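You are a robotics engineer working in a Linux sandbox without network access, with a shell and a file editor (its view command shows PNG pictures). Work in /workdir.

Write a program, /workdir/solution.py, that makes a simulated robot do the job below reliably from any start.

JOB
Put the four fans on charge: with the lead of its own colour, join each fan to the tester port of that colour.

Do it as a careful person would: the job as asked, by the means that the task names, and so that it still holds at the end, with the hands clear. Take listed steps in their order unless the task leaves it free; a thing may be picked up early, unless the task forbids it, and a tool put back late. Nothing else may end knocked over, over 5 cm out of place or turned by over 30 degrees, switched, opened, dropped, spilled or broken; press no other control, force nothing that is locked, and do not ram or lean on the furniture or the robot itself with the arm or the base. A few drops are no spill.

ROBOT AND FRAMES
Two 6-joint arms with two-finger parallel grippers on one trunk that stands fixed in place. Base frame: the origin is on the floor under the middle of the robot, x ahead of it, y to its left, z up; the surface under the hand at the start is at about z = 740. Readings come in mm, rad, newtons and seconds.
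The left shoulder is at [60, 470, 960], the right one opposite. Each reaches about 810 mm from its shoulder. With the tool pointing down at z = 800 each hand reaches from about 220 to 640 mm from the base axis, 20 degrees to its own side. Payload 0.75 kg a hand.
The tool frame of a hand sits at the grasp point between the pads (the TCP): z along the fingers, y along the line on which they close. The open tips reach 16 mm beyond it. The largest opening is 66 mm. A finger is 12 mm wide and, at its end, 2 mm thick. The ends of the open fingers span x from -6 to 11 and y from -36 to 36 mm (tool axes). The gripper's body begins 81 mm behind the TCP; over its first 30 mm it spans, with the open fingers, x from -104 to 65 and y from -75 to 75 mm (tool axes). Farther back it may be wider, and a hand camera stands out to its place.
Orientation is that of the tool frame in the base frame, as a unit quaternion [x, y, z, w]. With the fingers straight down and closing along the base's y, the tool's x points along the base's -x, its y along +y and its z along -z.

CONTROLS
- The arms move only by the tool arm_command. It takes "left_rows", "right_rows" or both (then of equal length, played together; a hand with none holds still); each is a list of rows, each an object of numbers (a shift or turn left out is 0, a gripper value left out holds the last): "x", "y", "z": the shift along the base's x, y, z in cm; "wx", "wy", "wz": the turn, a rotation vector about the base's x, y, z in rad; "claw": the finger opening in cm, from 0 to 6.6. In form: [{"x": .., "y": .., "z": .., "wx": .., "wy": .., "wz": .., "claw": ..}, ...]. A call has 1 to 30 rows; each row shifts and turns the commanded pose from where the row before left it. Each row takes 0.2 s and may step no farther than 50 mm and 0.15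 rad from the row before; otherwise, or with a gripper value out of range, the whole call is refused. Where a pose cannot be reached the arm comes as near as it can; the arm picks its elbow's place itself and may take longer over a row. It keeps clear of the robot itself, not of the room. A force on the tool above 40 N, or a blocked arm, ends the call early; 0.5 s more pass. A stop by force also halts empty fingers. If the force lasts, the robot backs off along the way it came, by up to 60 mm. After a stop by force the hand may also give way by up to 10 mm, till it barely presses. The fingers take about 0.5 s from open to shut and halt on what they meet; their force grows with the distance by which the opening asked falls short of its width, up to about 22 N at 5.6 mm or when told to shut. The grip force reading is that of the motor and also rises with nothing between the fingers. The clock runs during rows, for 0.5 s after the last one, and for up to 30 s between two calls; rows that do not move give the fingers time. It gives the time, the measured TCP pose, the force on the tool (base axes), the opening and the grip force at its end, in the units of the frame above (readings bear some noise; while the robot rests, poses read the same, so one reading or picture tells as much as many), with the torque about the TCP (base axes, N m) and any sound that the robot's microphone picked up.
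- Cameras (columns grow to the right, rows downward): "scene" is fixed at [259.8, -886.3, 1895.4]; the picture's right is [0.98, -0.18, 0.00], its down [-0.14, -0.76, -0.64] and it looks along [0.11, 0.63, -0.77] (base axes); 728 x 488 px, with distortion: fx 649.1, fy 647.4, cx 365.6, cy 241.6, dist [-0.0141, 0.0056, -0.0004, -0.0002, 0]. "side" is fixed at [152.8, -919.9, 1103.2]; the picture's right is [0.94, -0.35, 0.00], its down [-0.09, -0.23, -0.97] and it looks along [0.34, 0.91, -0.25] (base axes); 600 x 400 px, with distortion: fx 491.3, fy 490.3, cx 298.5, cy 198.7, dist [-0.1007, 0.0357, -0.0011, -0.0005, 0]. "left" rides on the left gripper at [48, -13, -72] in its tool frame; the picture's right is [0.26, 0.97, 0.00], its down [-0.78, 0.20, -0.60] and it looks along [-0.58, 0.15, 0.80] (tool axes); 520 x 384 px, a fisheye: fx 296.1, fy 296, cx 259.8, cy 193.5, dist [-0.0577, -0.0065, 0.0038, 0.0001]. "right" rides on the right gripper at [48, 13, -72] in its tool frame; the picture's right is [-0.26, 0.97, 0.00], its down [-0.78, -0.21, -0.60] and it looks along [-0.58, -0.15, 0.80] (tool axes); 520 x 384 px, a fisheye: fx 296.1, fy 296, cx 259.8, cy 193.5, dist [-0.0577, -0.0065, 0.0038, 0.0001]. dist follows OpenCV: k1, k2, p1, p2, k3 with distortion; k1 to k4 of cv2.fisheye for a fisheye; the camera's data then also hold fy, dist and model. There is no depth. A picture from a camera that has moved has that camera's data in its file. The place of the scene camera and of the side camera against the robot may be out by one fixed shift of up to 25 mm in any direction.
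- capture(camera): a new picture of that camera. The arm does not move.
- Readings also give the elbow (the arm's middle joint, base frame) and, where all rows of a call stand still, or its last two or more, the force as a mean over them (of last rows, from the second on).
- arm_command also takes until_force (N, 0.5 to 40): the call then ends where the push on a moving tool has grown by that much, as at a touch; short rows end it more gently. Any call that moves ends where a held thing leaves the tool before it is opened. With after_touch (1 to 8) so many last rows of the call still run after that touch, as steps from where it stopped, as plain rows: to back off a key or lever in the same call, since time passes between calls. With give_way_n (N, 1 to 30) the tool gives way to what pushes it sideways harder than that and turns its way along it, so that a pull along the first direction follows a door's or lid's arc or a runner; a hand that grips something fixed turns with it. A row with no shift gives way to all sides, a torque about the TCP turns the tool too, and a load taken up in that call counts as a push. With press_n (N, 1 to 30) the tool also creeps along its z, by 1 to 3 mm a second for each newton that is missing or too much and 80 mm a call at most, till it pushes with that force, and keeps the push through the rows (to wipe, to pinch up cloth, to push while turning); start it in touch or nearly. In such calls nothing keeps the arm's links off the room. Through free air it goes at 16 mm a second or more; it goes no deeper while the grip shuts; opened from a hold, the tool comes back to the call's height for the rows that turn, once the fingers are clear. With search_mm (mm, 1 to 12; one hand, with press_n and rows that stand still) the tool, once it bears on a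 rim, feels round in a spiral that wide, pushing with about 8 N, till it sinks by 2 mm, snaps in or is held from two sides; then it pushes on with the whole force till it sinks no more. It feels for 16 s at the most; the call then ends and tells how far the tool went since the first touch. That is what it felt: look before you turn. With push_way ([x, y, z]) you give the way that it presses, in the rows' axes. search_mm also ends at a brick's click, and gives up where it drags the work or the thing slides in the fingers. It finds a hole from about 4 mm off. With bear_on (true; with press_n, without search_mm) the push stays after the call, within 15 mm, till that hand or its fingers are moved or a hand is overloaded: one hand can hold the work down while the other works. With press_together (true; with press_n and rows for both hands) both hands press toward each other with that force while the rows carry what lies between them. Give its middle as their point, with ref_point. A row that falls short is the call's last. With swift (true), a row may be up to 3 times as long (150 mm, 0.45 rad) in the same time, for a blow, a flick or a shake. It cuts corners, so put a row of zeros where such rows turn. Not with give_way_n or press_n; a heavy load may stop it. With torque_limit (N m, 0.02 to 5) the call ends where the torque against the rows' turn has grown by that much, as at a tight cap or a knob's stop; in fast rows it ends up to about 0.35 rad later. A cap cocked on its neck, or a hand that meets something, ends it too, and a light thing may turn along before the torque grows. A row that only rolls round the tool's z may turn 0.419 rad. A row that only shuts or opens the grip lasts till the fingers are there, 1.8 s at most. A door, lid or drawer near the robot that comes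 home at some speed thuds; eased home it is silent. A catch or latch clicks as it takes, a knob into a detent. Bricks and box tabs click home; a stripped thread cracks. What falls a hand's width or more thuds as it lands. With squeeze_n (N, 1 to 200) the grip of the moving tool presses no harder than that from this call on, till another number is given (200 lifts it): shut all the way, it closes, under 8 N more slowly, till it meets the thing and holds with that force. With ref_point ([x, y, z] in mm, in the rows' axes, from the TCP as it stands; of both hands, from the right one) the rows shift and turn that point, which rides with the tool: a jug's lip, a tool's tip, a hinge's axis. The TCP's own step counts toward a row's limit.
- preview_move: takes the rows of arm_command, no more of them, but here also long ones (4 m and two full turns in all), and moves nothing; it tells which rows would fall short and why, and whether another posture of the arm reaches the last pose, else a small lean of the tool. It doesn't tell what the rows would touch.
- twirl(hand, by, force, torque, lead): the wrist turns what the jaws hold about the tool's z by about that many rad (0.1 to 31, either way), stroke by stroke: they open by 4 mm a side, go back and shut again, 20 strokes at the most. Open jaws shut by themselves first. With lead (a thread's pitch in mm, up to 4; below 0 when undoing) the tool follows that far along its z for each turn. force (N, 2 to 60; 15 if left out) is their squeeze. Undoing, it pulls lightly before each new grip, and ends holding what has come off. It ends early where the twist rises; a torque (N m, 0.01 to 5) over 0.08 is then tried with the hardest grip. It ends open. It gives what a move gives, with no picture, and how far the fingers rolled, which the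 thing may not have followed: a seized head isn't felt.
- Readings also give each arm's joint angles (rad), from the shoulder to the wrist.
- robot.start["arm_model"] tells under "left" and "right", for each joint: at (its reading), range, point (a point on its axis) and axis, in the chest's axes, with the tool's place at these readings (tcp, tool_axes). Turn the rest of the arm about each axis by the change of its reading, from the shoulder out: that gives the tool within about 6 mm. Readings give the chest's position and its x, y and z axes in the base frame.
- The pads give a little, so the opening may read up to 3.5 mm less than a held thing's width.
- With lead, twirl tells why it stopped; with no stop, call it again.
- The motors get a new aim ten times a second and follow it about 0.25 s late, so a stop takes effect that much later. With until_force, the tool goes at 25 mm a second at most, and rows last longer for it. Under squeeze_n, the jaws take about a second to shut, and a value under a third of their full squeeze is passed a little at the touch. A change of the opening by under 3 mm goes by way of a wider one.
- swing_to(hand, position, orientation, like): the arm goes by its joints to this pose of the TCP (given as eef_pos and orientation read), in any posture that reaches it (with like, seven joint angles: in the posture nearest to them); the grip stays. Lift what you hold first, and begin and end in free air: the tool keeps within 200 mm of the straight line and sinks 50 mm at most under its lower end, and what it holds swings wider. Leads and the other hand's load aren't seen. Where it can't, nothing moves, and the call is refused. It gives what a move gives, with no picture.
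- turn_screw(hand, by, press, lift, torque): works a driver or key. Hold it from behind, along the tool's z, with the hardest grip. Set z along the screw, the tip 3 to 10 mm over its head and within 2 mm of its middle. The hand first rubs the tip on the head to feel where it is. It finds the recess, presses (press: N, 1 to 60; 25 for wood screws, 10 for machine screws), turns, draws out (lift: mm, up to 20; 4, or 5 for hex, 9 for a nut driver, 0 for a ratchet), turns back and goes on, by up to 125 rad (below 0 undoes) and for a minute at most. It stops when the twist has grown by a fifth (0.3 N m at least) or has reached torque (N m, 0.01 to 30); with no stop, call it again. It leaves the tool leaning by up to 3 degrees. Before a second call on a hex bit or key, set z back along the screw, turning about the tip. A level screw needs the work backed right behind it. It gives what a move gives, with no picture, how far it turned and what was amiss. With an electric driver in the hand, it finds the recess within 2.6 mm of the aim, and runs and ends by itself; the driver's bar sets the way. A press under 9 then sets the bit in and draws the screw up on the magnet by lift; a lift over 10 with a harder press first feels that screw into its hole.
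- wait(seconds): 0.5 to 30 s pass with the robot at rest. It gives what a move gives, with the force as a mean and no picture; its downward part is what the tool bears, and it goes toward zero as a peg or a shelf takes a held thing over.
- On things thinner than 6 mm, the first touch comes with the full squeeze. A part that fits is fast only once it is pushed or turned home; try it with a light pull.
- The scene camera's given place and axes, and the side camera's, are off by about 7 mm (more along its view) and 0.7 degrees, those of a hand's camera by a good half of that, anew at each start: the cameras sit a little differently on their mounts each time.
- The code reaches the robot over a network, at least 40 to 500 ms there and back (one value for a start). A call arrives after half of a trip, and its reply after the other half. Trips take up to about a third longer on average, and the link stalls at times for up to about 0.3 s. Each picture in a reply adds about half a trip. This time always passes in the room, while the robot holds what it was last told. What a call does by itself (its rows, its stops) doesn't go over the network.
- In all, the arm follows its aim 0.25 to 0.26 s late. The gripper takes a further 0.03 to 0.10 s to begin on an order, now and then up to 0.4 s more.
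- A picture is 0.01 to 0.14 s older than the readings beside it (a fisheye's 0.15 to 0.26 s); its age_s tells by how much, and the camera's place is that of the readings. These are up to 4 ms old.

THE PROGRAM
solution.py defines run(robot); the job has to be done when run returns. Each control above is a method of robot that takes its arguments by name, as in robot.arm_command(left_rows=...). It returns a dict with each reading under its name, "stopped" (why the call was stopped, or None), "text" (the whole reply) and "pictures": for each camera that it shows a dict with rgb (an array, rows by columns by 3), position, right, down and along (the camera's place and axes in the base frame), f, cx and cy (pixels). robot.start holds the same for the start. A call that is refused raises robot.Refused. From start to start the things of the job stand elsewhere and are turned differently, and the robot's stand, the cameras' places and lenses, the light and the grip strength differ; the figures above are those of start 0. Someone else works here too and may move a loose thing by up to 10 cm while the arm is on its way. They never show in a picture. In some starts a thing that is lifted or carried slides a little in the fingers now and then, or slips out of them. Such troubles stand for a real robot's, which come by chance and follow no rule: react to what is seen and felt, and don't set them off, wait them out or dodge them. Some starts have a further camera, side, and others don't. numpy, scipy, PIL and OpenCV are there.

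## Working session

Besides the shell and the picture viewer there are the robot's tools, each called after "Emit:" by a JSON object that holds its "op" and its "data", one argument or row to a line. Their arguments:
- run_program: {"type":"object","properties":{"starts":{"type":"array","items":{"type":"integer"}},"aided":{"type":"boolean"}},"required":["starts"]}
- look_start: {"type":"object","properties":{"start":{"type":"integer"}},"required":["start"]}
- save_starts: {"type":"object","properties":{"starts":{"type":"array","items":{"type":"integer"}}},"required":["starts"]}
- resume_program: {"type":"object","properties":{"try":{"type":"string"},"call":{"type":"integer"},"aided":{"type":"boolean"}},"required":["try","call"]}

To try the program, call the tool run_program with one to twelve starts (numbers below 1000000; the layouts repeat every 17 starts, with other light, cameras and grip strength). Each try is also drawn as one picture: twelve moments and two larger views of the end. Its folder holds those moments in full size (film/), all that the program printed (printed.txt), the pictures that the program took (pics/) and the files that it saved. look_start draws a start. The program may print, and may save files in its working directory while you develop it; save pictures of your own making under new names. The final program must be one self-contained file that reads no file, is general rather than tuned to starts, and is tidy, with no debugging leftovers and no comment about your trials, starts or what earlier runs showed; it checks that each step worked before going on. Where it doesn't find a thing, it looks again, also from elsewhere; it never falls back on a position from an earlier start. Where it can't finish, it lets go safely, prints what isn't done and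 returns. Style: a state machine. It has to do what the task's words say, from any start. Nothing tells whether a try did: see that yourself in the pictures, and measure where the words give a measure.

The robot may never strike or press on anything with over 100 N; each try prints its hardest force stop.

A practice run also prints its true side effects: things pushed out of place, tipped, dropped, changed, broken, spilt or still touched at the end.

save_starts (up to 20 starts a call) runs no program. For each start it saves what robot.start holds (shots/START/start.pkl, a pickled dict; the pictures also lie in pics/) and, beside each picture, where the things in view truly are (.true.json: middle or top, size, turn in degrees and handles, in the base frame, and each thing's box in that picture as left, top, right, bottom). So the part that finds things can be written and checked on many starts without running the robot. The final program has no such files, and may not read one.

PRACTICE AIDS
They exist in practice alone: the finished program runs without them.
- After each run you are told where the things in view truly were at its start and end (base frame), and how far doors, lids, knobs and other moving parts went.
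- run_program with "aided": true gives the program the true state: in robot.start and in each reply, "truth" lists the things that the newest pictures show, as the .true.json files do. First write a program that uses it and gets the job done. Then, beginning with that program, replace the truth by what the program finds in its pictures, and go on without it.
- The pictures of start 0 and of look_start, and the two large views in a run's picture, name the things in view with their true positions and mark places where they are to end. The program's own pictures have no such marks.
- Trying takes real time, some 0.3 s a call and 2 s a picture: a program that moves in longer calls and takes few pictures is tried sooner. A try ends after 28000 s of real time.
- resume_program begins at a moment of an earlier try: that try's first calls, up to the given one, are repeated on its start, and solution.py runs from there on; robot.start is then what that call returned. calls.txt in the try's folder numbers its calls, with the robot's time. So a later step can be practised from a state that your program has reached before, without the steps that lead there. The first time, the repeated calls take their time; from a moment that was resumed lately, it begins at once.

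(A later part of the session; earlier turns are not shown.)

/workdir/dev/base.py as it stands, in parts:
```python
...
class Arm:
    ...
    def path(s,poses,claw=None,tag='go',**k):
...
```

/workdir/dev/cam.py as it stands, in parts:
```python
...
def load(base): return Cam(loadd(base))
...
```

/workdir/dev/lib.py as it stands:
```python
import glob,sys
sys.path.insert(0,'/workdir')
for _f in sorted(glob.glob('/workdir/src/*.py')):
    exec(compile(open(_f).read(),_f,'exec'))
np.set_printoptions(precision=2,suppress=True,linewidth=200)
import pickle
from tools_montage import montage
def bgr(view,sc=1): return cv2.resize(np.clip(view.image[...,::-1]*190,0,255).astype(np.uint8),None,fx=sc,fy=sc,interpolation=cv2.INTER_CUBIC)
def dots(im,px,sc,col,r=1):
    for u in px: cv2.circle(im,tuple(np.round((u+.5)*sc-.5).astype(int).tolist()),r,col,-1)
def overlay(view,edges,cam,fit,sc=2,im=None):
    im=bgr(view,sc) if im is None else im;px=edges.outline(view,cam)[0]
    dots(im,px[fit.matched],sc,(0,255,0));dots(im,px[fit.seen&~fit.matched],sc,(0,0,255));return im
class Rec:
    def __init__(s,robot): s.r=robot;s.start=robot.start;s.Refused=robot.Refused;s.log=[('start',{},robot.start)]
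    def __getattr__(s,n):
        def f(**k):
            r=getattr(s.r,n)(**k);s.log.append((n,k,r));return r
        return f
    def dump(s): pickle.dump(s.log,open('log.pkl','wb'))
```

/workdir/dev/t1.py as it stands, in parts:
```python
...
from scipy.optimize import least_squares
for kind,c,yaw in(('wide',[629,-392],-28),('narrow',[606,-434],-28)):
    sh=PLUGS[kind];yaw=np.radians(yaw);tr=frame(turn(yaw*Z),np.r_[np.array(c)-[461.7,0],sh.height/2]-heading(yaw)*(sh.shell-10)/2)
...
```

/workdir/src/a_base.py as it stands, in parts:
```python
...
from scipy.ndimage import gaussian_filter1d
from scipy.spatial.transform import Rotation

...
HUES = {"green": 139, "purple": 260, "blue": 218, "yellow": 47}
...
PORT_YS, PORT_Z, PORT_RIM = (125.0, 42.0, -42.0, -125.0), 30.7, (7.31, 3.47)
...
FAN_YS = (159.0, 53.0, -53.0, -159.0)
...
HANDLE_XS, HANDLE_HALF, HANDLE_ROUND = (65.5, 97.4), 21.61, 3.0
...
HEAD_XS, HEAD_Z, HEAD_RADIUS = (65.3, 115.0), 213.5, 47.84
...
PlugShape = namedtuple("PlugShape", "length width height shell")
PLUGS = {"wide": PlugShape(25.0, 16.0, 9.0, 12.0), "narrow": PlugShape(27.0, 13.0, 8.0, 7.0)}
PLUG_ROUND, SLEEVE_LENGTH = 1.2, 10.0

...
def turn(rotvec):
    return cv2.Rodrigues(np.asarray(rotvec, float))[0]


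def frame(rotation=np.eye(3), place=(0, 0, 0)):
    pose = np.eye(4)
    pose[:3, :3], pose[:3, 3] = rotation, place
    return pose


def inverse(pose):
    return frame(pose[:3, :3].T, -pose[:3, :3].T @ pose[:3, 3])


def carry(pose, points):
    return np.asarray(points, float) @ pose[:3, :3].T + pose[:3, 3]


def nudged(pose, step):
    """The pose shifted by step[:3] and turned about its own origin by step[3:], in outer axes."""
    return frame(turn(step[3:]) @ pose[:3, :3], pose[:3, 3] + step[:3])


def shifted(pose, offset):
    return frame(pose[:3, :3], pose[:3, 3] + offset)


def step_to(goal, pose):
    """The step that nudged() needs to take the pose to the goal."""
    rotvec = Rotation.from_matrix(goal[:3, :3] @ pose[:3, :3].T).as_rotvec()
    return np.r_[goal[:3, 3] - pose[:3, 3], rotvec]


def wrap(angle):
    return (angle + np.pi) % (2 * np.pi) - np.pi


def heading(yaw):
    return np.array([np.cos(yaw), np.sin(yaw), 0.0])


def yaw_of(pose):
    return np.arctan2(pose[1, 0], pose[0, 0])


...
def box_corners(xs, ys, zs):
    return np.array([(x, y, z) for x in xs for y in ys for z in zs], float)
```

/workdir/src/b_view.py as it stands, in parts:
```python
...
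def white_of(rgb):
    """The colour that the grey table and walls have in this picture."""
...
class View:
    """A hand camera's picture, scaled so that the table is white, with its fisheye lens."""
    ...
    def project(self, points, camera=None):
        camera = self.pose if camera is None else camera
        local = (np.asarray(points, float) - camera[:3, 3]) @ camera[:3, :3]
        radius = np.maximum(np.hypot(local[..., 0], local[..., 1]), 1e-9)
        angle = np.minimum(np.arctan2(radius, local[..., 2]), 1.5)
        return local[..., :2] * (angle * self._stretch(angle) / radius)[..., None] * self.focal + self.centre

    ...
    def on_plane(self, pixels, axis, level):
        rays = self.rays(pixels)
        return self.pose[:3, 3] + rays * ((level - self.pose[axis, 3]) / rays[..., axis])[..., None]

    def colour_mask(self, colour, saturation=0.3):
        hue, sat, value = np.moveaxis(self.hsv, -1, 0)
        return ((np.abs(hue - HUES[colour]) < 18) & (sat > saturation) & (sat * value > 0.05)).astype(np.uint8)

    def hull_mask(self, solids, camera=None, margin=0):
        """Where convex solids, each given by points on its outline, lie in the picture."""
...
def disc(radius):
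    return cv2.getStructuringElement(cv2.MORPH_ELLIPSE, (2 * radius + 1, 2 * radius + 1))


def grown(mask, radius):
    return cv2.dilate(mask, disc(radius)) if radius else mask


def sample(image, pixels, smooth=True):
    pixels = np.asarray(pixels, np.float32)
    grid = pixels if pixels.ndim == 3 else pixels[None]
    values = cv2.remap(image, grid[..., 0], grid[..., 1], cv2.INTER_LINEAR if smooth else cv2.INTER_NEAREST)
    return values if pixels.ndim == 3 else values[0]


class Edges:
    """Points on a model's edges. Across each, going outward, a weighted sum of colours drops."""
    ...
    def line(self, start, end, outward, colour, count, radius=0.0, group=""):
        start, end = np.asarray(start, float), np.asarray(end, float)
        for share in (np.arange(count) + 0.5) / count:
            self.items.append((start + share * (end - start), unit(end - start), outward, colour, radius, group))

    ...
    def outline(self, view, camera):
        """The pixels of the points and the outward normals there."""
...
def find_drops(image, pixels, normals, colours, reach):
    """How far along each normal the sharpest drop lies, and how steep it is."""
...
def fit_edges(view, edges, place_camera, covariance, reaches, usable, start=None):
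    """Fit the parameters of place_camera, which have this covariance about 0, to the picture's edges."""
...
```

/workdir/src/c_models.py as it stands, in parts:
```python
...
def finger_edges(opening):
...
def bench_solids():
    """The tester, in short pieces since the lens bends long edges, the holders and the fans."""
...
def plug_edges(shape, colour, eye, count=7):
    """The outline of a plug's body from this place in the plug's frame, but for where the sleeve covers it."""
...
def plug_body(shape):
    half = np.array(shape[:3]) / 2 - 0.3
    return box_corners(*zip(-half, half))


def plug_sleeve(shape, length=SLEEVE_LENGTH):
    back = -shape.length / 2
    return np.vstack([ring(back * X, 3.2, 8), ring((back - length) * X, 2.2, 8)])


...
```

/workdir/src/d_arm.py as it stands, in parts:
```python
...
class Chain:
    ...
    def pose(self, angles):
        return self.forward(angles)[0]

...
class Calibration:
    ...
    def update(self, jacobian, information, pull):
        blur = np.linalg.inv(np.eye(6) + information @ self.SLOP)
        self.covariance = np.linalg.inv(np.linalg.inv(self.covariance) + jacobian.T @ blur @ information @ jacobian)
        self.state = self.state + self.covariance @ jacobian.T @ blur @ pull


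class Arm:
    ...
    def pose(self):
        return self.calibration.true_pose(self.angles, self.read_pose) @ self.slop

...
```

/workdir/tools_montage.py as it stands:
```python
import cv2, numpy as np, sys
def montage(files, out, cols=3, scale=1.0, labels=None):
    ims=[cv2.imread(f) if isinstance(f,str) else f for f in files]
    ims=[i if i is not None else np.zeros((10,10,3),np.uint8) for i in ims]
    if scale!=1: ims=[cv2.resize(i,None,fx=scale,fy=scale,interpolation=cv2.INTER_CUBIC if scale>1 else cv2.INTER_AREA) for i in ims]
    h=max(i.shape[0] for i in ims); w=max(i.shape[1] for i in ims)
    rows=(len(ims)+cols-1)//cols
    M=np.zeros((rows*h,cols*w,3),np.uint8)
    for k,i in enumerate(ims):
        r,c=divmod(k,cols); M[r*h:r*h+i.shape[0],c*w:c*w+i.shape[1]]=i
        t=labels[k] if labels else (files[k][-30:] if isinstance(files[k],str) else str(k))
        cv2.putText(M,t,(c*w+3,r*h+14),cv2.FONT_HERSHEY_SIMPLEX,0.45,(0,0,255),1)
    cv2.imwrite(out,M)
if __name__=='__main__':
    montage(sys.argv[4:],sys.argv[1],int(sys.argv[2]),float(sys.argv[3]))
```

View /workdir/start0/pics/000_scene.png

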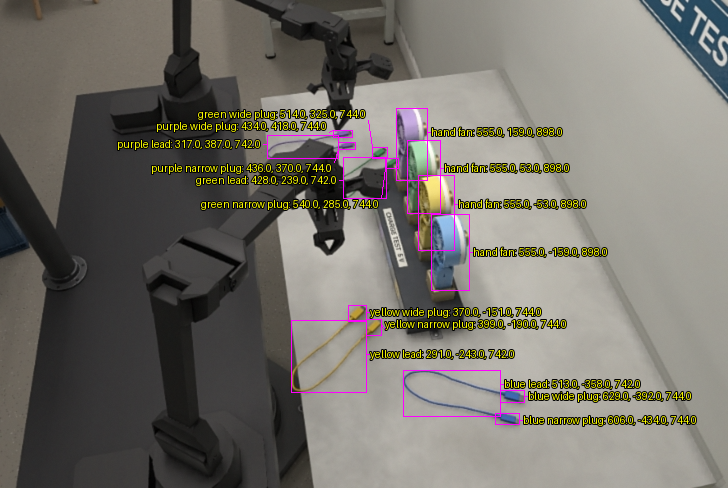

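```bash
cd /workdir && cat dev/fing3.py dev/ba1.py; python3 - <<'E'
import json
d=json.load(open('shots/0/pics/000_scene.true.json')) if __import__('os').path.exists('shots/0/pics/000_scene.true.json') else None
import glob;print(glob.glob('shots/0/*'),glob.glob('shots/0/pics/*'))
print(json.dumps(d)[:2500])
E
```

```text
import sys;sys.path.insert(0,'/workdir/dev');sys.path.insert(0,'/workdir')
from base import *
from cam import *;from vis import *
from scipy.optimize import least_squares
from tools_montage import montage
cs=pickle.load(open('dev/fcs.pkl','rb'))
P0=dict(xa=8.2,za=17.3,xb=-3,zb=17.3,yb=0,xd=-8,yd=1,t=1.5,xc=15,yc=12.2,y0=0.2)
PAR={k+s:v for k,v in P0.items() for s in 'pm'}
def model(pp,w):
    P=[];T=[];O=[]
    for s in(1,-1):
        p={k:pp[k+('p' if s>0 else 'm')] for k in P0}
        y=w/2+p['y0'];A=np.array([p['xa'],s*y,p['za']]);B=np.array([p['xb'],s*(y+p['yb']),p['zb']]);D=np.array([p['xd'],s*(y+p['yd']),-14]);A2=A+[0,s*p['t'],0];C=np.array([p['xc'],s*(y+p['yc']),-14])
        for a,b,o,n,lo,hi in((A,B,[0,-s,.5],5,.15,.85),(B,D,[-1,-s,0],10,.1,1),(A2,C,[1,s,1],10,.1,.8)):
            for t in np.linspace(lo,hi,n):P.append(a+(b-a)*t);T.append(unit(b-a));O.append(o)
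    return np.array(P),np.array(T),np.array(O,float)
def project(c,d,M):
    P,T,O=M;R=rot(d[3:]/200)@c.R;Q=(P-c.p-d[:3])@R;uv=c.pix(Q);t=unit(c.pix(Q+T@R*.1)-uv);n=np.stack([t[:,1],-t[:,0]],1)
    ce=np.repeat([uv[5:25].mean(0),uv[30:].mean(0)],25,0)
    n*=np.sign(((uv-ce)*n).sum(1))[:,None];return uv,n
G=max(c.g for c in cs)+1;off=np.zeros((G,6));par=dict(PAR);K=list(par)
def coarse(c):
    M=model(par,c.wd);uv,n=project(c,np.zeros(6),M);g=np.arange(-9,9.1,1.);D=np.stack(np.meshgrid(g,g,g),-1).reshape(-1,3)
    U=c.pix((M[0]-c.p-D[:,None])@c.R);L=np.log(cv2.GaussianBlur(c.im.mean(2),(0,0),1)+10)
    f=lambda q:cv2.remap(L,q[...,0].astype(np.float32),q[...,1].astype(np.float32),1)
    return D[(f(U+3*n)-f(U-3*n)).sum(1).argmax()]
for it,reach in enumerate((5,4,3,3,3,3,3,3,2,2,2,2,2,2,2,2)):
    use=cs
    if it in(0,4):
        use=cs
        for g in range(G):off[g]=0;off[g,:3]=coarse([c for c in cs if c.g==g][0])
    H=np.zeros((len(K)+6*G,)*2);b=np.zeros(len(H));rs=[]
    for c in use:
        M=model(par,c.wd);d=off[c.g];uv,n=project(c,d,M);o,g,ci,co=find_edges(c.im,uv,n,np.tile([-1/3]*3,(50,1)),reach)
        J=np.zeros((50,len(H)))
        for j,k in enumerate(K):
            q=dict(par);q[k]+=.01;J[:,j]=((project(c,d,model(q,c.wd))[0]-uv)*n).sum(1)/.01
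        for j in range(6):J[:,len(K)+6*c.g+j]=((project(c,d+np.eye(6)[j]*.01,M)[0]-uv)*n).sum(1)/.01
        ok=g>.08*c.w;w=ok/(1+(o/(reach*.25))**2)/.3**2;H+=J.T@(J*w[:,None]);b+=J.T@(w*o);rs.append(np.median(np.abs(o[ok])))
    pr=np.r_[np.full(len(K),.01),np.tile([1/9]*3+[1.5]*3,G)];pr[K.index('tp')]=pr[K.index('tm')]=1e6
    d=np.linalg.solve(H+np.diag(pr),b-np.r_[np.zeros(len(K)),off.ravel()]*pr)
    for j,k in enumerate(K):par[k]+=d[j]
    off+=d[len(K):].reshape(-1,6);print(np.median(rs),np.max(rs))
print({k:round(float(v),2) for k,v in par.items()})
print(off[:6],off.std(0),np.abs(off).max(0))
ims=[]
for c in [cs[i] for i in(0,3,4,7,8,9)]:
    im=cv2.resize(c.rgb[...,::-1],None,fx=2,fy=2)
    for u in project(c,off[c.g],model(par,c.wd))[0]:cv2.circle(im,tuple((u*2+.5).round().astype(int)),2,(0,0,255),-1)
    ims.append(im[180:560,140:900])
montage(ims,'v/m.png',2,1)
import sys;sys.path.insert(0,'/workdir/dev');sys.path.insert(0,'/workdir')
from cam import *;from vis import *
import pickle
from scipy.optimize import least_squares
from scipy.sparse import lil_matrix
np.set_printoptions(precision=2,suppress=True,linewidth=200)
LG=pickle.load(open('runs/004_start0/log.pkl','rb'))
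caps=[e for e in LG if e.get('tag')=='tester']
from tools_montage import montage
HUE=dict(g=138,p=262,b=218,y=46)
def plates(c):
    im,w=balanced(c.rgb);hsv=cv2.cvtColor(cv2.GaussianBlur(im,(0,0),.7)/255,cv2.COLOR_RGB2HSV);out={}
    for k,h in HUE.items():
        m=((np.abs(hsv[...,0]-h)<17)&(hsv[...,1]>.28)&(hsv[...,2]>.15)).astype(np.uint8)
        cs,hi=cv2.findContours(m,cv2.RETR_CCOMP,cv2.CHAIN_APPROX_NONE)
        for i,q in enumerate(cs):
            if hi[0,i,3]<0 or len(q)<12:continue
            M=cv2.moments(q);
            if M['m00']<8:continue
            uv=np.array([M['m10'],M['m01']])/M['m00']
            for kind,x,z in(('p',460,772),('s',525,871)):
                P=c.hit(q[:,0],0,x);sz=np.ptp(P,axis=0);ce=P.mean(0)
                O=np.ptp(c.hit(cs[hi[0,i,3]][:,0],0,x),axis=0)
                if abs(ce[2]-z)<30 and 8<sz[1]<22 and 3<sz[2]<11 and sz[1]>1.3*sz[2] and (kind=='s' or 28<O[1]<52 and 24<O[2]<45):
                    out[kind+k]=uv
    return out
ims=[]
for e in caps:
    c=Cam(e['pic']);o=plates(c);e['o']=o;im=c.rgb[...,::-1].copy()
    for n,uv in o.items():cv2.putText(im,n,tuple(uv.astype(int)),0,.5,(0,0,255))
    ims.append(im)
montage(ims[:12],'v/m.png',4,1)
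pickle.dump(caps,open('dev/caps004.pkl','wb'))
print([list(e['o']) for e in caps])
['shots/0/start.pkl', 'shots/0/pics'] ['shots/0/pics/000_scene.png', 'shots/0/pics/000_left.json', 'shots/0/pics/000_left.png', 'shots/0/pics/000_side.true.json', 'shots/0/pics/000_scene.json', 'shots/0/pics/000_scene.true.json', 'shots/0/pics/000_right.true.json', 'shots/0/pics/000_right.png', 'shots/0/pics/000_left.true.json', 'shots/0/pics/000_side.json', 'shots/0/pics/000_right.json', 'shots/0/pics/000_side.png']
{"time_s": 0.0, "things": [{"name": "purple lead", "centre": [317.0, 387.0, 742.0], "corners": [[241.0, 400.0, 742.0], [237.0, 367.0, 742.0], [416.0, 369.0, 744.0], [413.0, 417.0, 744.0]], "top_z": 744.0, "box": [267, 135, 338, 158]}, {"name": "purple wide plug", "centre": [434.0, 418.0, 744.0], "size": [16.0, 9.0, 47.0], "yaw": -86.0, "tilt": 90, "foot_top_z": [740.0, 749.0], "box": [333, 130, 352, 137]}, {"name": "purple narrow plug", "centre": [436.0, 370.0, 744.0], "size": [13.0, 8.0, 44.0], "yaw": -86.0, "tilt": 90, "foot_top_z": [740.0, 748.0], "box": [338, 142, 355, 149]}, {"name": "green lead", "centre": [428.0, 239.0, 742.0], "corners": [[353.0, 206.0, 742.0], [372.0, 181.0, 742.0], [523.0, 274.0, 744.0], [496.0, 314.0, 744.0]], "top_z": 744.0, "box": [343, 157, 386, 198]}, {"name": "green wide plug", "centre": [514.0, 325.0, 744.0], "size": [16.0, 9.0, 47.0], "yaw": -56.0, "tilt": 90, "foot_top_z": [740.0, 749.0], "box": [372, 147, 387, 158]}, {"name": "green narrow plug", "centre": [540.0, 285.0, 744.0], "size": [13.0, 8.0, 44.0], "yaw": -56.0, "tilt": 90, "foot_top_z": [740.0, 748.0], "box": [385, 158, 398, 168]}, {"name": "yellow lead", "centre": [291.0, -243.0, 742.0], "corners": [[220.0, -275.0, 742.0], [236.0, -304.0, 742.0], [383.0, -202.0, 744.0], [353.0, -164.0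, 744.0]], "top_z": 744.0, "box": [291, 320, 366, 392]}, {"name": "yellow wide plug", "centre": [370.0, -151.0, 744.0], "size": [16.0, 9.0, 47.0], "yaw": -52.0, "tilt": 90, "foot_top_z": [740.0, 749.0], "box": [348, 305, 366, 321]}, {"name": "yellow narrow plug", "centre": [399.0, -190.0, 744.0], "size": [13.0, 8.0, 44.0], "yaw": -52.0, "tilt": 90, "foot_top_z": [740.0, 748.0], "box": [366, 319, 381, 335]}, {"name": "blue lead", "centre": [513.0, -358.0, 742.0], "corners": [[435.0, -333.0, 742.0], [588.0, -425.0, 744.0], [610.0, -382.0, 744.0], [451.0, -307.0, 742.0]], "top_z": 744.0, "box": [403, 370, 500, 416]}, {"name": "blue wide plug", "centre": [629.0, -392.0, 744.0], "size": [16.0, 9.0, 47.0], "yaw": -118.0, "tilt": 90, "foot_top_z": [740.0, 749.0], "box": [500, 390, 524, 402]}, {"name": "blue narrow plug", "centre": [606.0, -434.0, 744.0], "size": [13.0, 8.0, 44.0], "yaw": -118.0, "tilt": 90, "foot_top_z": [740.0, 748.0], "box": [495, 413, 519, 424]}, {"name": "hand fan", "centre": [555.0, 159.0, 898.0], "size": [96.0, 56.0, 206.0], "yaw": -90.0, "tilt": 0, "foot_top_z": [795.0, 1001.0], "box": [396, 108, 427, 180]}, {"name": "hand fan", "centre": [555.0, 53.0, 898.0], "siz
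```

```bash
cd /workdir && python3 dev/t1.py | tail -18
```

```text
right [ 0.43  0.39 -0.12] [ 0.03 -0.   -0.03] vs BA [ 0.03 -0.14 -0.11] 179 182
right [-0.35 -0.33  0.15] [-0.13  0.12  0.12] vs BA [-0.03 -0.22 -0.44] 170 172
right [ 0.34 -0.33  0.12] [-0.18 -0.07  0.14] vs BA [0.03 0.21 0.04] 209 215
right [-0.08  0.07 -0.22] [-0.1  -0.14  0.19] vs BA [0.14 0.06 0.3 ] 241 243
right [0.03 0.43 0.05] [ 0.12 -0.1  -0.06] vs BA [ 0.12 -0.2   0.03] 179 187
[ 0.    0.01 -0.   -0.02 -0.04  0.03  0.    0.    0.   -0.   -0.99  0.38 -0.06 -0.   -0.01  0.   -7.76  1.73  0.83 -0.   -0.01  0.  ]
wide [ 5.14 -3.75 -3.49] [ 0.06 -0.07  0.52] 32 34
wide [ 4.64 -3.7  -2.03] [-0.   -0.07  0.75] 32 34
wide [ 5.44 -3.34 -0.55] [-0.04 -0.24  1.17] 32 34
wide [ 7.96 -1.03 -4.8 ] [0.   0.11 0.7 ] 29 33
wide [ 8.53  4.26 -6.02] [-0.    0.03  8.26] 18 33
wide [25.93  8.65 -1.1 ] 0.06899774510213774 [-2.25 -2.28 -1.97 -9.6  -7.21]
narrow [ 7.12 -8.66 -9.07] [-0.1  -0.05  0.83] 30 32
narrow [ 0.59 -2.16 -0.37] [-0.11 -0.21  0.67] 32 32
narrow [ 2.06 -2.69  0.16] [-0.06 -0.25  0.77] 31 31
narrow [ 17.28  -2.9  -14.83] [0.03 0.05 0.71] 28 32
narrow [ 0.95 -0.04 -1.65] [-0.1  -0.01  0.77] 29 31
narrow [27.95  8.18  1.46] 0.0696487145232016 [ 0.16 -0.23  0.05  0.62  0.66]
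```

```bash
cd /workdir && sed -i 's/PLUGS = .*/PLUGS = {"wide": PlugShape(26.0, 16.0, 9.0, 12.0), "narrow": PlugShape(28.0, 13.0, 8.0, 7.0)}/' src/a_base.py && cat > dev/t2.py <<'E'
exec(open('/workdir/dev/t1.py').read().split("for kind,c,yaw")[0].replace("print(","(lambda *a:0)("))
ims=[]
for kind,c,yaw,off in(('wide',[629,-392],-28,(4.6,-3.5)),('narrow',[606,-434],-28,(1,-2.4))):
    sh=PLUGS[kind];yaw=np.radians(yaw);tr=frame(turn(yaw*Z),np.r_[np.array(c)-[461.7,0],sh.height/2]-heading(yaw)*(sh.shell-10)/2)
    data=[]
    for v in V:
        m=v.colour_mask('blue',.35);m=cv2.morphologyEx(m,cv2.MORPH_OPEN,disc(7))
        n,lab,st,ce=cv2.connectedComponentsWithStats(m);Q=v.on_plane(ce[1:],2,6);Q=Q[np.linalg.norm(Q-tr[:3,3],axis=1).argmin()]
        P=tr.copy();P[:2,3]=Q[:2]
        for it in range(2):
            ed=plug_edges(sh,'blue',carry(inverse(P),v.pose[:3,3]));us=v.usable&(1-v.hull_mask([plug_sleeve(sh)],inverse(P)@v.pose,2))
            f=fit_edges(v,ed,lambda s:inverse(nudged(P,s))@v.pose,np.diag(np.square([5,5,.5,.005,.005,.1])),(10,5,3) if it==0 else (3,2,2),us);P=nudged(P,f.step)
        print(kind,step_to(P,tr)[:3],np.degrees(step_to(P,tr)[3:]),f.matched.sum(),f.seen.sum())
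        u=v.project(P[:3,3]).astype(int);ims.append(overlay(v,ed,inverse(P)@v.pose,f,4)[max(0,u[1]*4-192):u[1]*4+192,u[0]*4-260:u[0]*4+260])
        px,n=ed.outline(v,inverse(P)@v.pose);o,g=find_drops(v.image,px,n,ed.colour,3);data.append((v,P,px+n*o[:,None],n,f.seen&(g>.03),ed))
    def res(x):
        r=[]
        for i,(v,P,px,n,ok,ed) in enumerate(data):
            e2=Edges();e2.__dict__.update(ed.__dict__);e2.point=ed.point*(np.r_[x[0],sh.width,x[1]]/2-x[2])/(np.array(sh[:3])/2-PLUG_ROUND);e2.radius=ed.radius*0+x[2]
            r+=list((((e2.outline(v,inverse(nudged(P,np.r_[x[3+4*i:6+4*i],0,0,x[6+4*i]]))@v.pose)[0]-px)*n).sum(1))[ok])
        return np.array(r)
    s=least_squares(res,np.r_[sh.length,sh.height,1.2,np.zeros(20)],loss='soft_l1',f_scale=.3);print(kind,s.x[:3],np.median(np.abs(s.fun)),s.x[3:].reshape(-1,4)[:,2])
    v,P=data[-1][:2];g=np.stack(np.meshgrid(np.arange(-30,30,.125),np.arange(-15,15,.125),[{'wide':2.25,'narrow':1.25}[kind]]),-1)[:,:,0]
    im=sample(bgr(v),v.project(carry(P,g)));im[:10,::40]=255;im[-10:,::40]=255;ims.append(im)
montage(ims,'v/m.png',3,1)
E
python3 dev/t2.py
```

```text
wide [ 2.43 -2.48 -1.27] [ 0.14 -0.15  0.33] 32 34
wide [ 3.54 -3.16 -1.5 ] [-0.06 -0.09  0.65] 32 34
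wide [ 4.56 -2.89 -0.46] [-0.13 -0.39  1.06] 34 34
wide [ 1.65 -1.65 -0.6 ] [-0.42 -0.07 -1.07] 23 33
wide [ 2.64 -0.27 -1.73] [-0.5   0.29  1.36] 29 32
wide [28.2   8.76  1.18] 0.05157843427007845 [-2.78 -0.87 -0.43 -2.86 -1.67]
narrow [ 0.56 -2.3  -1.51] [-0.09  0.19 -1.48] 25 32
narrow [ 0.86 -2.53 -0.81] [0.06 0.1  0.34] 31 32
narrow [ 2.52 -3.14 -0.05] [-0.01 -0.06  0.37] 32 32
narrow [ 1.14 -1.2  -1.44] [ 0.08 -0.03  0.77] 31 32
narrow [ 0.15 -0.01 -1.26] [-0.09  0.07  0.78] 31 31
narrow [28.66  8.51  1.09] 0.06804231781517504 [-9.21 -2.43 -1.76 -2.78 -2.9 ]
```

View /workdir/v/m.png

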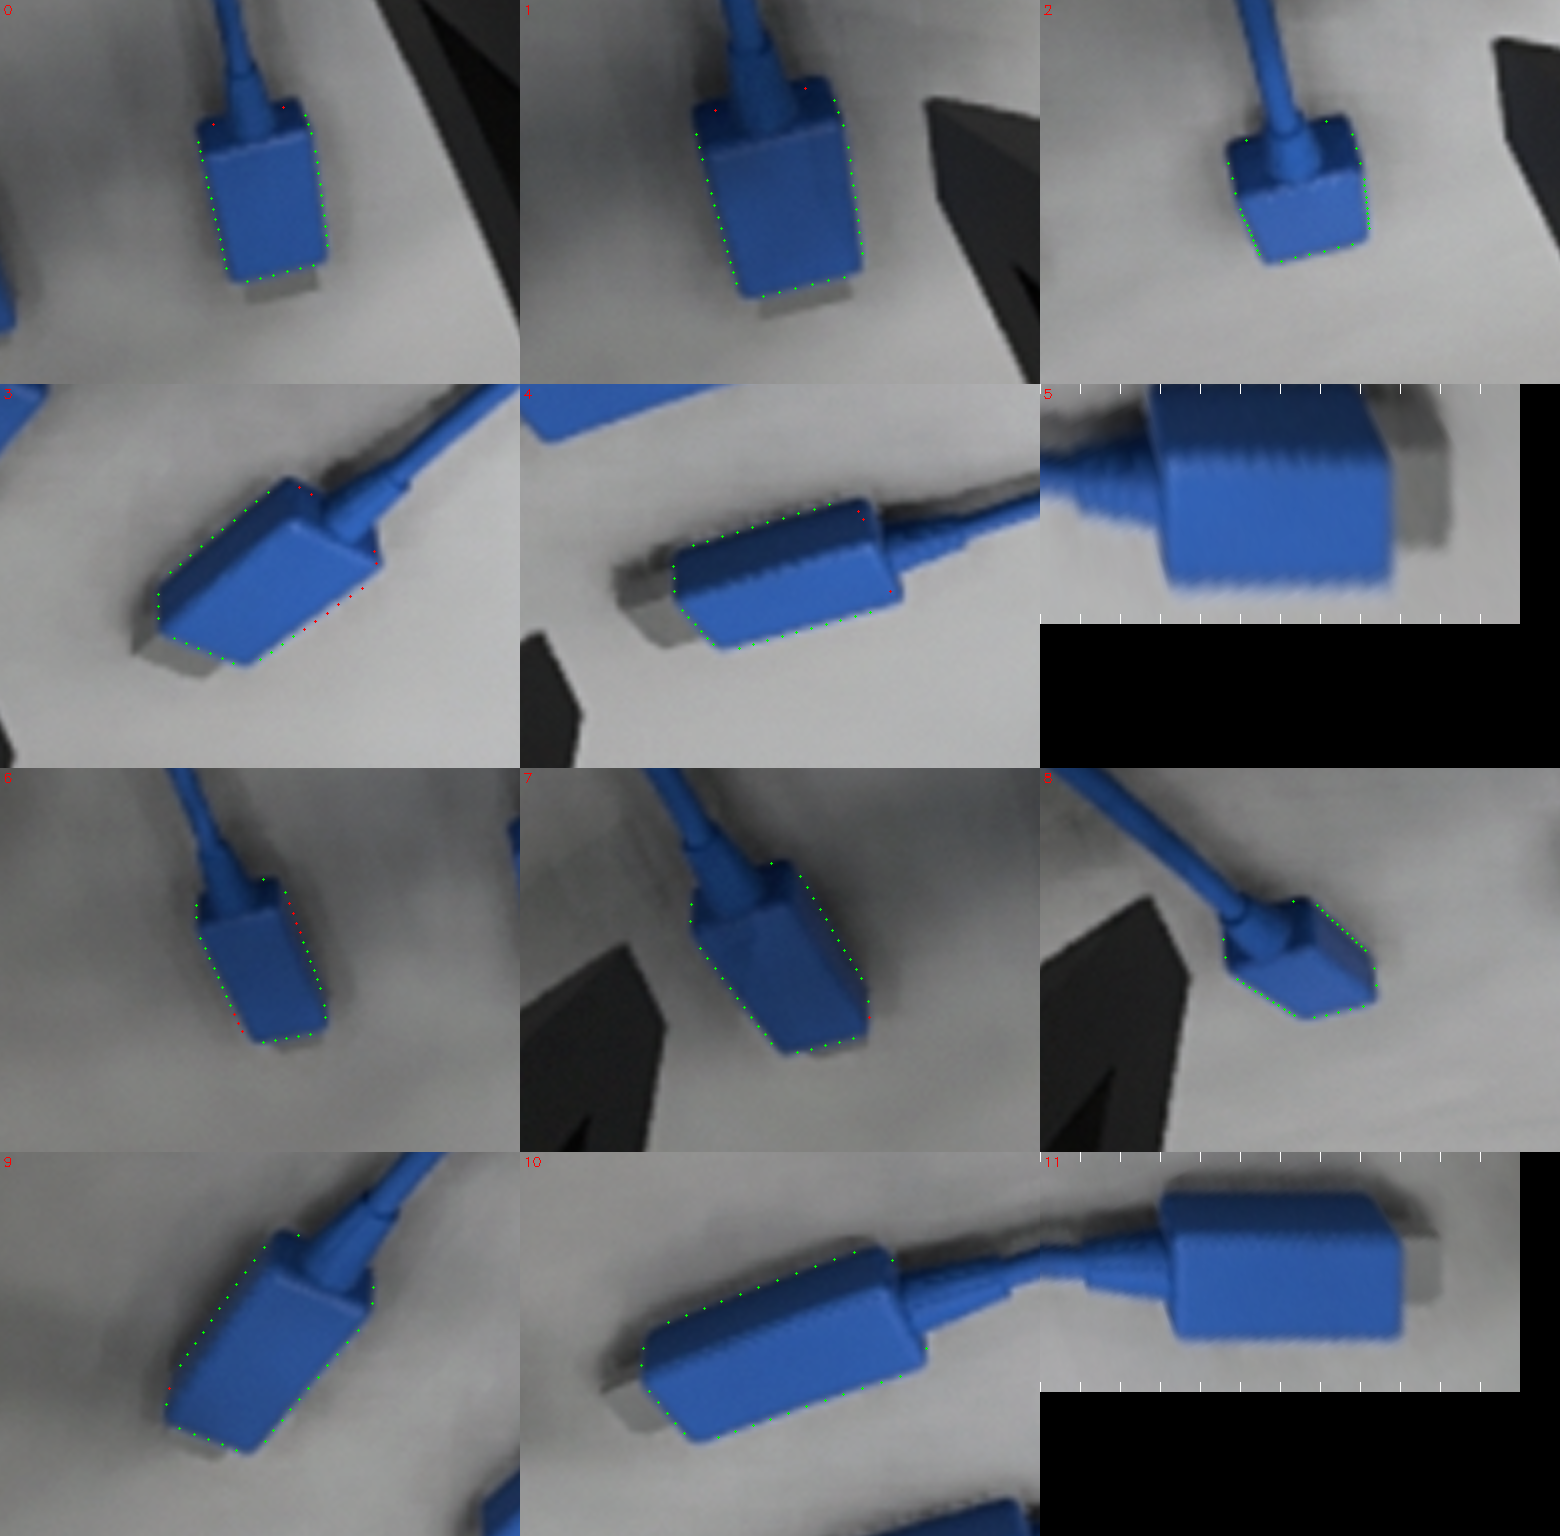

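```bash
cd /workdir && python3 - <<'E'
import re
s=open('src/a_base.py').read()
s=re.sub(r'PLUGS = .*','PLUGS = {"wide": PlugShape(28.0, 16.0, 9.0, 8.0), "narrow": PlugShape(28.0, 13.0, 8.2, 5.0)}',s)
s=s.replace("1.2, 10.0","1.2, 11.0")
s=s.replace("from scipy.spatial.transform import Rotation","from scipy.optimize import least_squares\nfrom scipy.spatial.transform import Rotation")
open('src/a_base.py','w').write(s)
E
cat > src/e_find.py <<'E'
# ---------------------------------------------------------------- finding things

def spread(*deviations):
    return np.diag(np.square(deviations))


def find_mount(shots, mount):
    """The camera's true pose on the hand, from pictures of the fingers at known openings."""
    grid = np.stack(np.meshgrid(*[np.arange(-13, 13.1)] * 3), -1).reshape(-1, 3)
    score = 0
    for view, opening in shots:
        edges = finger_edges(opening)
        normals = edges.outline(view, mount)[1]
        pixels = view.project(edges.point - grid[:, None], mount)
        light = np.log(cv2.GaussianBlur(view.image.mean(2), (0, 0), 1) + 0.05)
        score = score + (sample(light, pixels + 3 * normals) - sample(light, pixels - 3 * normals)).sum(1)
    mount, covariance = shifted(mount, grid[score.argmax()]), spread(3, 3, 3, 0.005, 0.005, 0.005)
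    shares = []
    for view, opening in shots:
        fit = fit_edges(view, finger_edges(opening), lambda step: nudged(mount, step), covariance,
                        (5, 3, 2, 2), np.ones_like(view.usable))
        mount = nudged(mount, fit.step)
        covariance = np.linalg.inv(np.linalg.inv(covariance) + 0.5 * fit.information)
        shares.append(fit.matched.mean())
    return mount if np.mean(shares) > 0.6 else None


def find_plates(view):
    """The middle pixel of each port's plate, by colour: a rectangle with a hole, on black."""
    plates = {}
    for colour in HUES:
        contours, tree = cv2.findContours(view.colour_mask(colour), cv2.RETR_CCOMP, cv2.CHAIN_APPROX_NONE)
        for index, contour in enumerate(contours):
            if tree[0, index, 3] >= 0 or tree[0, index, 2] < 0 or len(contour) < 40:
                continue
            middle = view.on_plane(contour[:, 0].mean(0), 2, PORT_Z)
            outline = view.on_plane(contour[:, 0], 0, middle[0])
            width, height = np.ptp(outline[:, 1:], axis=0)
            fill = cv2.contourArea(outline[:, 1:].astype(np.float32)) / max(width * height, 1)
            around = sample(view.hsv, view.project(middle + 1.3 * (outline - middle)))[:, 2]
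            if 26 < width < 52 and 20 < height < 48 and fill > 0.7 and np.median(around) < 0.4:
                plates[colour] = view.project(0.5 * (outline.min(0) + outline.max(0)))
    return plates


def read_fan_colours(view):
    """The fans' colours from left to right, or None if they do not show clearly."""
    masks = {colour: view.colour_mask(colour, 0.18) for colour in HUES}
    colours = []
    for y in FAN_YS:
        face = view.hull_mask([box_corners(HANDLE_XS[:1], (y - 12, y + 12), (112, HEAD_Z))]) & view.usable
        counts = {colour: int((mask & face).sum()) for colour, mask in masks.items()}
        first, second = sorted(counts, key=counts.get, reverse=True)[:2]
        colours.append(first if counts[first] > 60 + 3 * counts[second] else None)
    return colours


Plug = namedtuple("Plug", "colour kind pose score")


def plug_outline(shape):
    return [plug_body(shape), plug_sleeve(shape)]


def plug_seeds(view, mask):
    """Places on the table where the colour lies too broad to be cable."""
    low, high = view.pose[:2, 3] - 400, view.pose[:2, 3] + 400
    points = np.stack(np.meshgrid(np.arange(low[0], high[0]), np.arange(low[1], high[1]), [5.0]), -1)[:, :, 0]
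    flat = sample(mask, view.project(points), smooth=False)
    flat &= np.linalg.norm(points[..., :2] - view.pose[:2, 3], axis=-1) < 2.6 * view.pose[2, 3]
    depth = cv2.GaussianBlur(cv2.distanceTransform(flat, cv2.DIST_L2, 5), (0, 0), 1.5)
    seeds = []
    while depth.max() > 4.0 and len(seeds) < 10:
        row, column = np.unravel_index(depth.argmax(), depth.shape)
        seeds.append(points[row, column])
        cv2.circle(depth, (int(column), int(row)), 12, 0, -1)
    return seeds
E
python3 - <<'E'
import sys;sys.path.insert(0,'/workdir/dev')
from lib import *
S=pickle.load(open('/workdir/shots/0/start.pkl','rb'))
print([k for k in S]);print({k:(v if k!='rgb' else 0) for k,v in S['pictures']['left'].items()})
for s in range(17):
    S=pickle.load(open(f'/workdir/shots/{s}/start.pkl','rb'));print(s,S['left_eef_pos'],S['right_eef_pos'],S['chest position'],list(S['pictures']))
print(S['arm_model']['left'])
E
```

```text
['stopped', 'text', 'clock', 'left_eef_pos', 'left_orientation', 'left_ft_force', 'left_wrist_torque', 'left_width', 'left_finger_force', 'left_joint angles', 'left_elbow', 'right_eef_pos', 'right_orientation', 'right_ft_force', 'right_wrist_torque', 'right_width', 'right_finger_force', 'right_joint angles', 'right_elbow', 'chest position', 'chest axes', 'pictures', 'arm_model']
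{'position': array([ 349.3,  183.8, 1063.2]), 'right': array([-0.26,  0.97,  0.01]), 'down': array([0.78, 0.2 , 0.59]), 'along': array([ 0.57,  0.16, -0.81]), 'f': 296.1, 'cx': 259.8, 'cy': 193.5, 'fy': 296.0, 'dist': array([-0.06, -0.01,  0.  ,  0.  ]), 'model': 'fisheye', 'age_s': 0.184, 'rgb': 0}
0 [396.2, 197.2, 990.9] [326.3, -136.8, 990.9] [-0.0, 0.1, 959.9] ['scene', 'right', 'left', 'side']
1 [365.9, 203.1, 1025.9] [260.5, -127.4, 1076.6] [0.1, -0.0, 960.1] ['scene', 'right', 'left', 'side']
2 [316.4, 159.9, 1079.0] [280.7, -73.0, 1066.8] [0.0, -0.0, 960.1] ['scene', 'right', 'left', 'side']
3 [356.7, 218.8, 1020.6] [272.9, -97.9, 1064.9] [0.1, -0.0, 960.1] ['scene', 'right', 'left', 'side']
4 [309.9, 172.3, 1066.8] [342.8, -88.0, 1026.9] [0.1, -0.0, 960.1] ['scene', 'right', 'left', 'side']
5 [338.2, 107.6, 1047.8] [334.7, -114.2, 990.5] [0.1, 0.0, 960.0] ['scene', 'right', 'left', 'side']
6 [446.6, 332.5, 1044.6] [342.5, -89.2, 990.6] [0.1, 0.1, 960.0] ['scene', 'right', 'left', 'side']
7 [305.4, 285.6, 1110.1] [289.3, 5.5, 989.0] [-0.1, -0.1, 960.1] ['scene', 'right', 'left', 'side']
8 [329.1, 132.3, 1053.0] [330.6, -127.1, 1050.4] [0.1, -0.0, 960.0] ['scene', 'right', 'left', 'side']
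9 [422.6, 284.2, 1020.9] [286.2, -46.4, 1040.3] [0.2, -0.0, 960.0] ['scene', 'right', 'left', 'side']
10 [333.2, 119.6, 1050.4] [329.4, -129.3, 991.5] [0.2, 0.2, 959.8] ['scene', 'right', 'left', 'side']
11 [325.6, 300.9, 1052.3] [351.0, -42.0, 989.3] [-0.1, -0.1, 960.0] ['scene', 'right', 'left', 'side']
12 [299.1, 191.0, 1113.5] [351.0, -42.2, 989.3] [-0.1, -0.0, 960.1] ['scene', 'right', 'left', 'side']
13 [335.0, 114.2, 989.8] [322.3, -147.9, 1061.2] [-0.1, 0.1, 960.2] ['scene', 'right', 'left', 'side']
14 [334.1, 118.1, 1035.8] [321.5, -148.0, 1015.3] [0.0, 0.1, 959.9] ['scene', 'right', 'left', 'side']
15 [441.8, 406.5, 1029.6] [283.6, -61.1, 1068.0] [0.1, -0.1, 960.0] ['scene', 'right', 'left', 'side']
16 [334.4, 117.5, 990.6] [314.7, -162.7, 1103.8] [0.1, 0.1, 960.0] ['scene', 'right', 'left', 'side']
{'at': [0.91001, 0.32079, 0.0, 1.36921, -0.00035, 1.46398, 0.90792], 'range': [[-3.05433, 3.05433], [-1.81514, 1.22173], [0.0, 0.0], [0.03491, 3.10669], [-3.05433, 3.05433], [-1.8326, 2.19911], [-3.05433, 3.05433]], 'point': [[60.0, 470.0, -48.1], [60.0, 470.0, 0.0], [60.0, 470.0, 0.0], [152.7, 350.7, 265.9], [274.6, 193.9, 242.1], [335.5, 115.5, 230.2], [334.8, 116.6, 125.5]], 'axis': [[0.0, 0.0, -1.0], [0.7895, 0.6137, 0.0], [0.0, 0.0, 0.0], [0.7895, 0.6137, 0.0], [-0.6093, 0.7839, 0.119], [0.7896, 0.6137, 0.0004], [0.0073, -0.0101, 0.9999]], 'slides': [False, False, False, False, False, False, False], 'tcp': [334.2, 117.5, 30.5], 'tool_axes': [[-1.0, 0.0014, 0.0065], [0.0015, 0.9999, 0.0101], [-0.0065, 0.0101, -0.9999]]}
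```

```bash
cd /workdir && python3 - <<'E'
s=open('src/e_find.py').read()
s=s[:s.index('Plug = namedtuple')]
s+='''Plug = namedtuple("Plug", "colour kind pose score")


def lying(place, yaw, shape):
    return frame(turn(yaw * Z), (place[0], place[1], shape.height / 2))


def table_grid(middle, half, pitch):
    steps = np.arange(-half, half + 0.01, pitch)
    return np.stack(np.meshgrid(middle[0] + steps, middle[1] + steps, [4.5]), -1)[:, :, 0]


def plug_seeds(view, mask):
    """Places on the table where the colour lies too broad to be cable."""
    eye = view.pose[:3, 3]
    points = table_grid(eye + 0.5 * eye[2] * view.pose[:3, 2], 1.8 * eye[2], 1.0)
    flat = sample(mask, view.project(points), smooth=False)
    flat &= np.linalg.norm(points - eye, axis=-1) < 2.4 * eye[2]
    depth = cv2.GaussianBlur(cv2.distanceTransform(flat, cv2.DIST_L2, 5), (0, 0), 1.2)
    seeds = []
    while depth.max() > 4.2 and len(seeds) < 8:
        row, column = np.unravel_index(depth.argmax(), depth.shape)
        seeds.append(points[row, column])
        cv2.circle(depth, (int(column), int(row)), 11, 0, -1)
    return seeds


def rough_plug_poses(view, evidence, seed):
    """The places and headings near a seed at which a plug's outline suits the colour best."""
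    shape = PLUGS["narrow"]._replace(width=14.5)
    patch = sample(evidence, view.project(table_grid(seed, 46, 1.0)))
    slant = (seed - view.pose[:3, 3])[:2] / view.pose[2, 3]
    results = []
    for yaw in np.radians(np.arange(0, 360, 10)):
        parts = []
        for solid in (plug_body(shape), plug_sleeve(shape)):
            points = solid @ turn(yaw * Z).T
            corners = np.round((points[:, :2] + points[:, 2:] * slant + 36) * 16).astype(np.int32)
            parts.append(cv2.fillConvexPoly(np.zeros((73, 73), np.uint8), cv2.convexHull(corners), 1, shift=4))
        body, sleeve = parts
        template = np.where(body, 1, np.where(sleeve, 2, np.where(grown(body, 4) > grown(sleeve, 2), -0.7, 0)))
        scores = cv2.matchTemplate(patch, template.astype(np.float32), cv2.TM_CCORR)
        row, column = np.unravel_index(scores.argmax(), scores.shape)
        results.append((scores.max(), seed[:2] + (column - 10, row - 10), yaw))
    first = max(results, key=lambda result: result[0])
    second = max((r for r in results if abs(wrap(r[2] - first[2])) > 0.6), key=lambda result: result[0])
    return [first[1:], second[1:]]


def fit_plug(view, colour, kind, pose, covariance, reaches, camera=None):
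    """Fit a plug's outline, starting from a pose. The score tells how well it suits the picture."""
    shape, camera = PLUGS[kind], view.pose if camera is None else camera
    step = np.zeros(6)
    for stage in (reaches, (2, 2)):
        local = inverse(nudged(pose, step)) @ camera
        edges = plug_edges(shape, colour, local[:3, 3])
        usable = view.usable & (1 - view.hull_mask([plug_sleeve(shape)], local, margin=2))
        fit = fit_edges(view, edges, lambda s: inverse(nudged(pose, s)) @ camera, covariance, stage, usable, step)
        step = fit.step
    local = inverse(nudged(pose, step)) @ camera
    mask = view.colour_mask(colour)
    body, sleeve = (view.hull_mask([solid], local) for solid in (plug_body(shape), plug_sleeve(shape)))
    filled = [((part & mask & view.usable).sum() + 1) / ((part & view.usable).sum() + 2)
              for part in (body, sleeve > grown(body, 1))]
    outline = fit.matched.sum() / max(fit.seen.sum(), 0.6 * len(fit.seen))
    return Plug(colour, kind, nudged(pose, step), outline * filled[0] ** 2 * min(1, 0.25 + filled[1]))


def find_plugs(view, colour):
    """The plugs of this colour that lie on the table in this picture, the clearest first."""
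    open_table = view.usable & (1 - view.hull_mask(bench_solids(), margin=2))
    mask = view.colour_mask(colour) & open_table
    evidence = (2.0 * mask - open_table).astype(np.float32)
    covariance = spread(3, 3, 1.2, 0.02, 0.02, 0.12)
    found = []
    for seed in plug_seeds(view, mask):
        if any(plug.score > 0.8 and np.linalg.norm(carry(inverse(plug.pose), seed) / (20, 9, 99)) < 1 for plug in found):
            continue
        scale = view.focal[0] / np.linalg.norm(seed - view.pose[:3, 3])
        found += [fit_plug(view, colour, kind, lying(place, yaw, shape), covariance, (2 + 1.5 * scale, 2 + 0.5 * scale))
                  for place, yaw in rough_plug_poses(view, evidence, seed) for kind, shape in PLUGS.items()]
    plugs = []
    for plug in sorted(found, key=lambda plug: -plug.score):
        if plug.score > 0.4 and all(np.linalg.norm(step_to(plug.pose, other.pose)[:3]) > 12 for other in plugs):
            plugs.append(plug)
    return plugs
'''
open('src/e_find.py','w').write(s)
E
cat >> dev/lib.py <<'E'
def draw_plug(im,view,p,sc,cam=None):
    cam=view.pose if cam is None else cam
    loc=inverse(p.pose)@cam;sh=PLUGS[p.kind]
    dots(im,plug_edges(sh,p.colour,loc[:3,3]).outline(view,loc)[0],sc,(0,0,255))
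    u=(view.project([[20,0,0],[40,0,0]],loc)*sc).astype(int);cv2.line(im,tuple(u[0].tolist()),tuple(u[1].tolist()),(0,255,255),1)
    cv2.putText(im,'%s%.2f'%(p.kind[0],p.score),tuple(u[1].tolist()),0,.45,(255,255,255))
E
cat > dev/t3.py <<'E'
exec(open('/workdir/dev/t1.py').read().split("for kind,c,yaw")[0].replace("print(","(lambda *a:0)("))
import time
ims=[]
for v in V:
    t=time.time();ps=find_plugs(v,'blue');im=bgr(v)
    for p in ps: draw_plug(im,v,p,1);print(p.kind,p.pose[:3,3],np.degrees(yaw_of(p.pose)),p.score)
    print('t',time.time()-t);ims.append(im)
for s,h in((0,'left'),(0,'right'),(3,'left'),(3,'right'),(6,'left'),(15,'left'),(7,'left')):
    S=pickle.load(open(f'/workdir/shots/{s}/start.pkl','rb'));p=S['pictures'][h];v=View(p,white_of(p['rgb']));v.pose=shifted(v.pose,[-1000,0,-740]);im=bgr(v)
    for c in HUES:
        for p in find_plugs(v,c):draw_plug(im,v,p,1)
    ims.append(im)
montage(ims,'v/m.png',4,1)
E
python3 dev/t3.py
```

```text
wide [ 169.74 -394.39    1.62] -27.39888585525447 0.9728826194830459
narrow [ 147.07 -437.86    1.36] -29.289045560805437 0.8105218136820411
t 0.17464780807495117
wide [ 169.91 -394.63    2.37] -27.208125142513666 0.9811377327372675
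narrow [ 146.78 -437.63    2.75] -27.823878757373176 0.9498215983878758
t 0.16877412796020508
t 0.005920886993408203
wide [ 170.52 -392.29    1.5 ] -27.736061188973643 0.9376443632546593
narrow [ 147.38 -435.94    1.89] -27.162380551987894 0.9365963019806371
t 0.13052773475646973
narrow [ 146.17 -434.43    2.24] -27.545325658329826 0.9508632423794667
wide [ 168.67 -390.94    2.32] -27.832635055221644 0.9398540270489473
narrow [ 160.94 -397.98    9.04] -26.634173418163197 0.8679085718511121
t 0.12809038162231445
```

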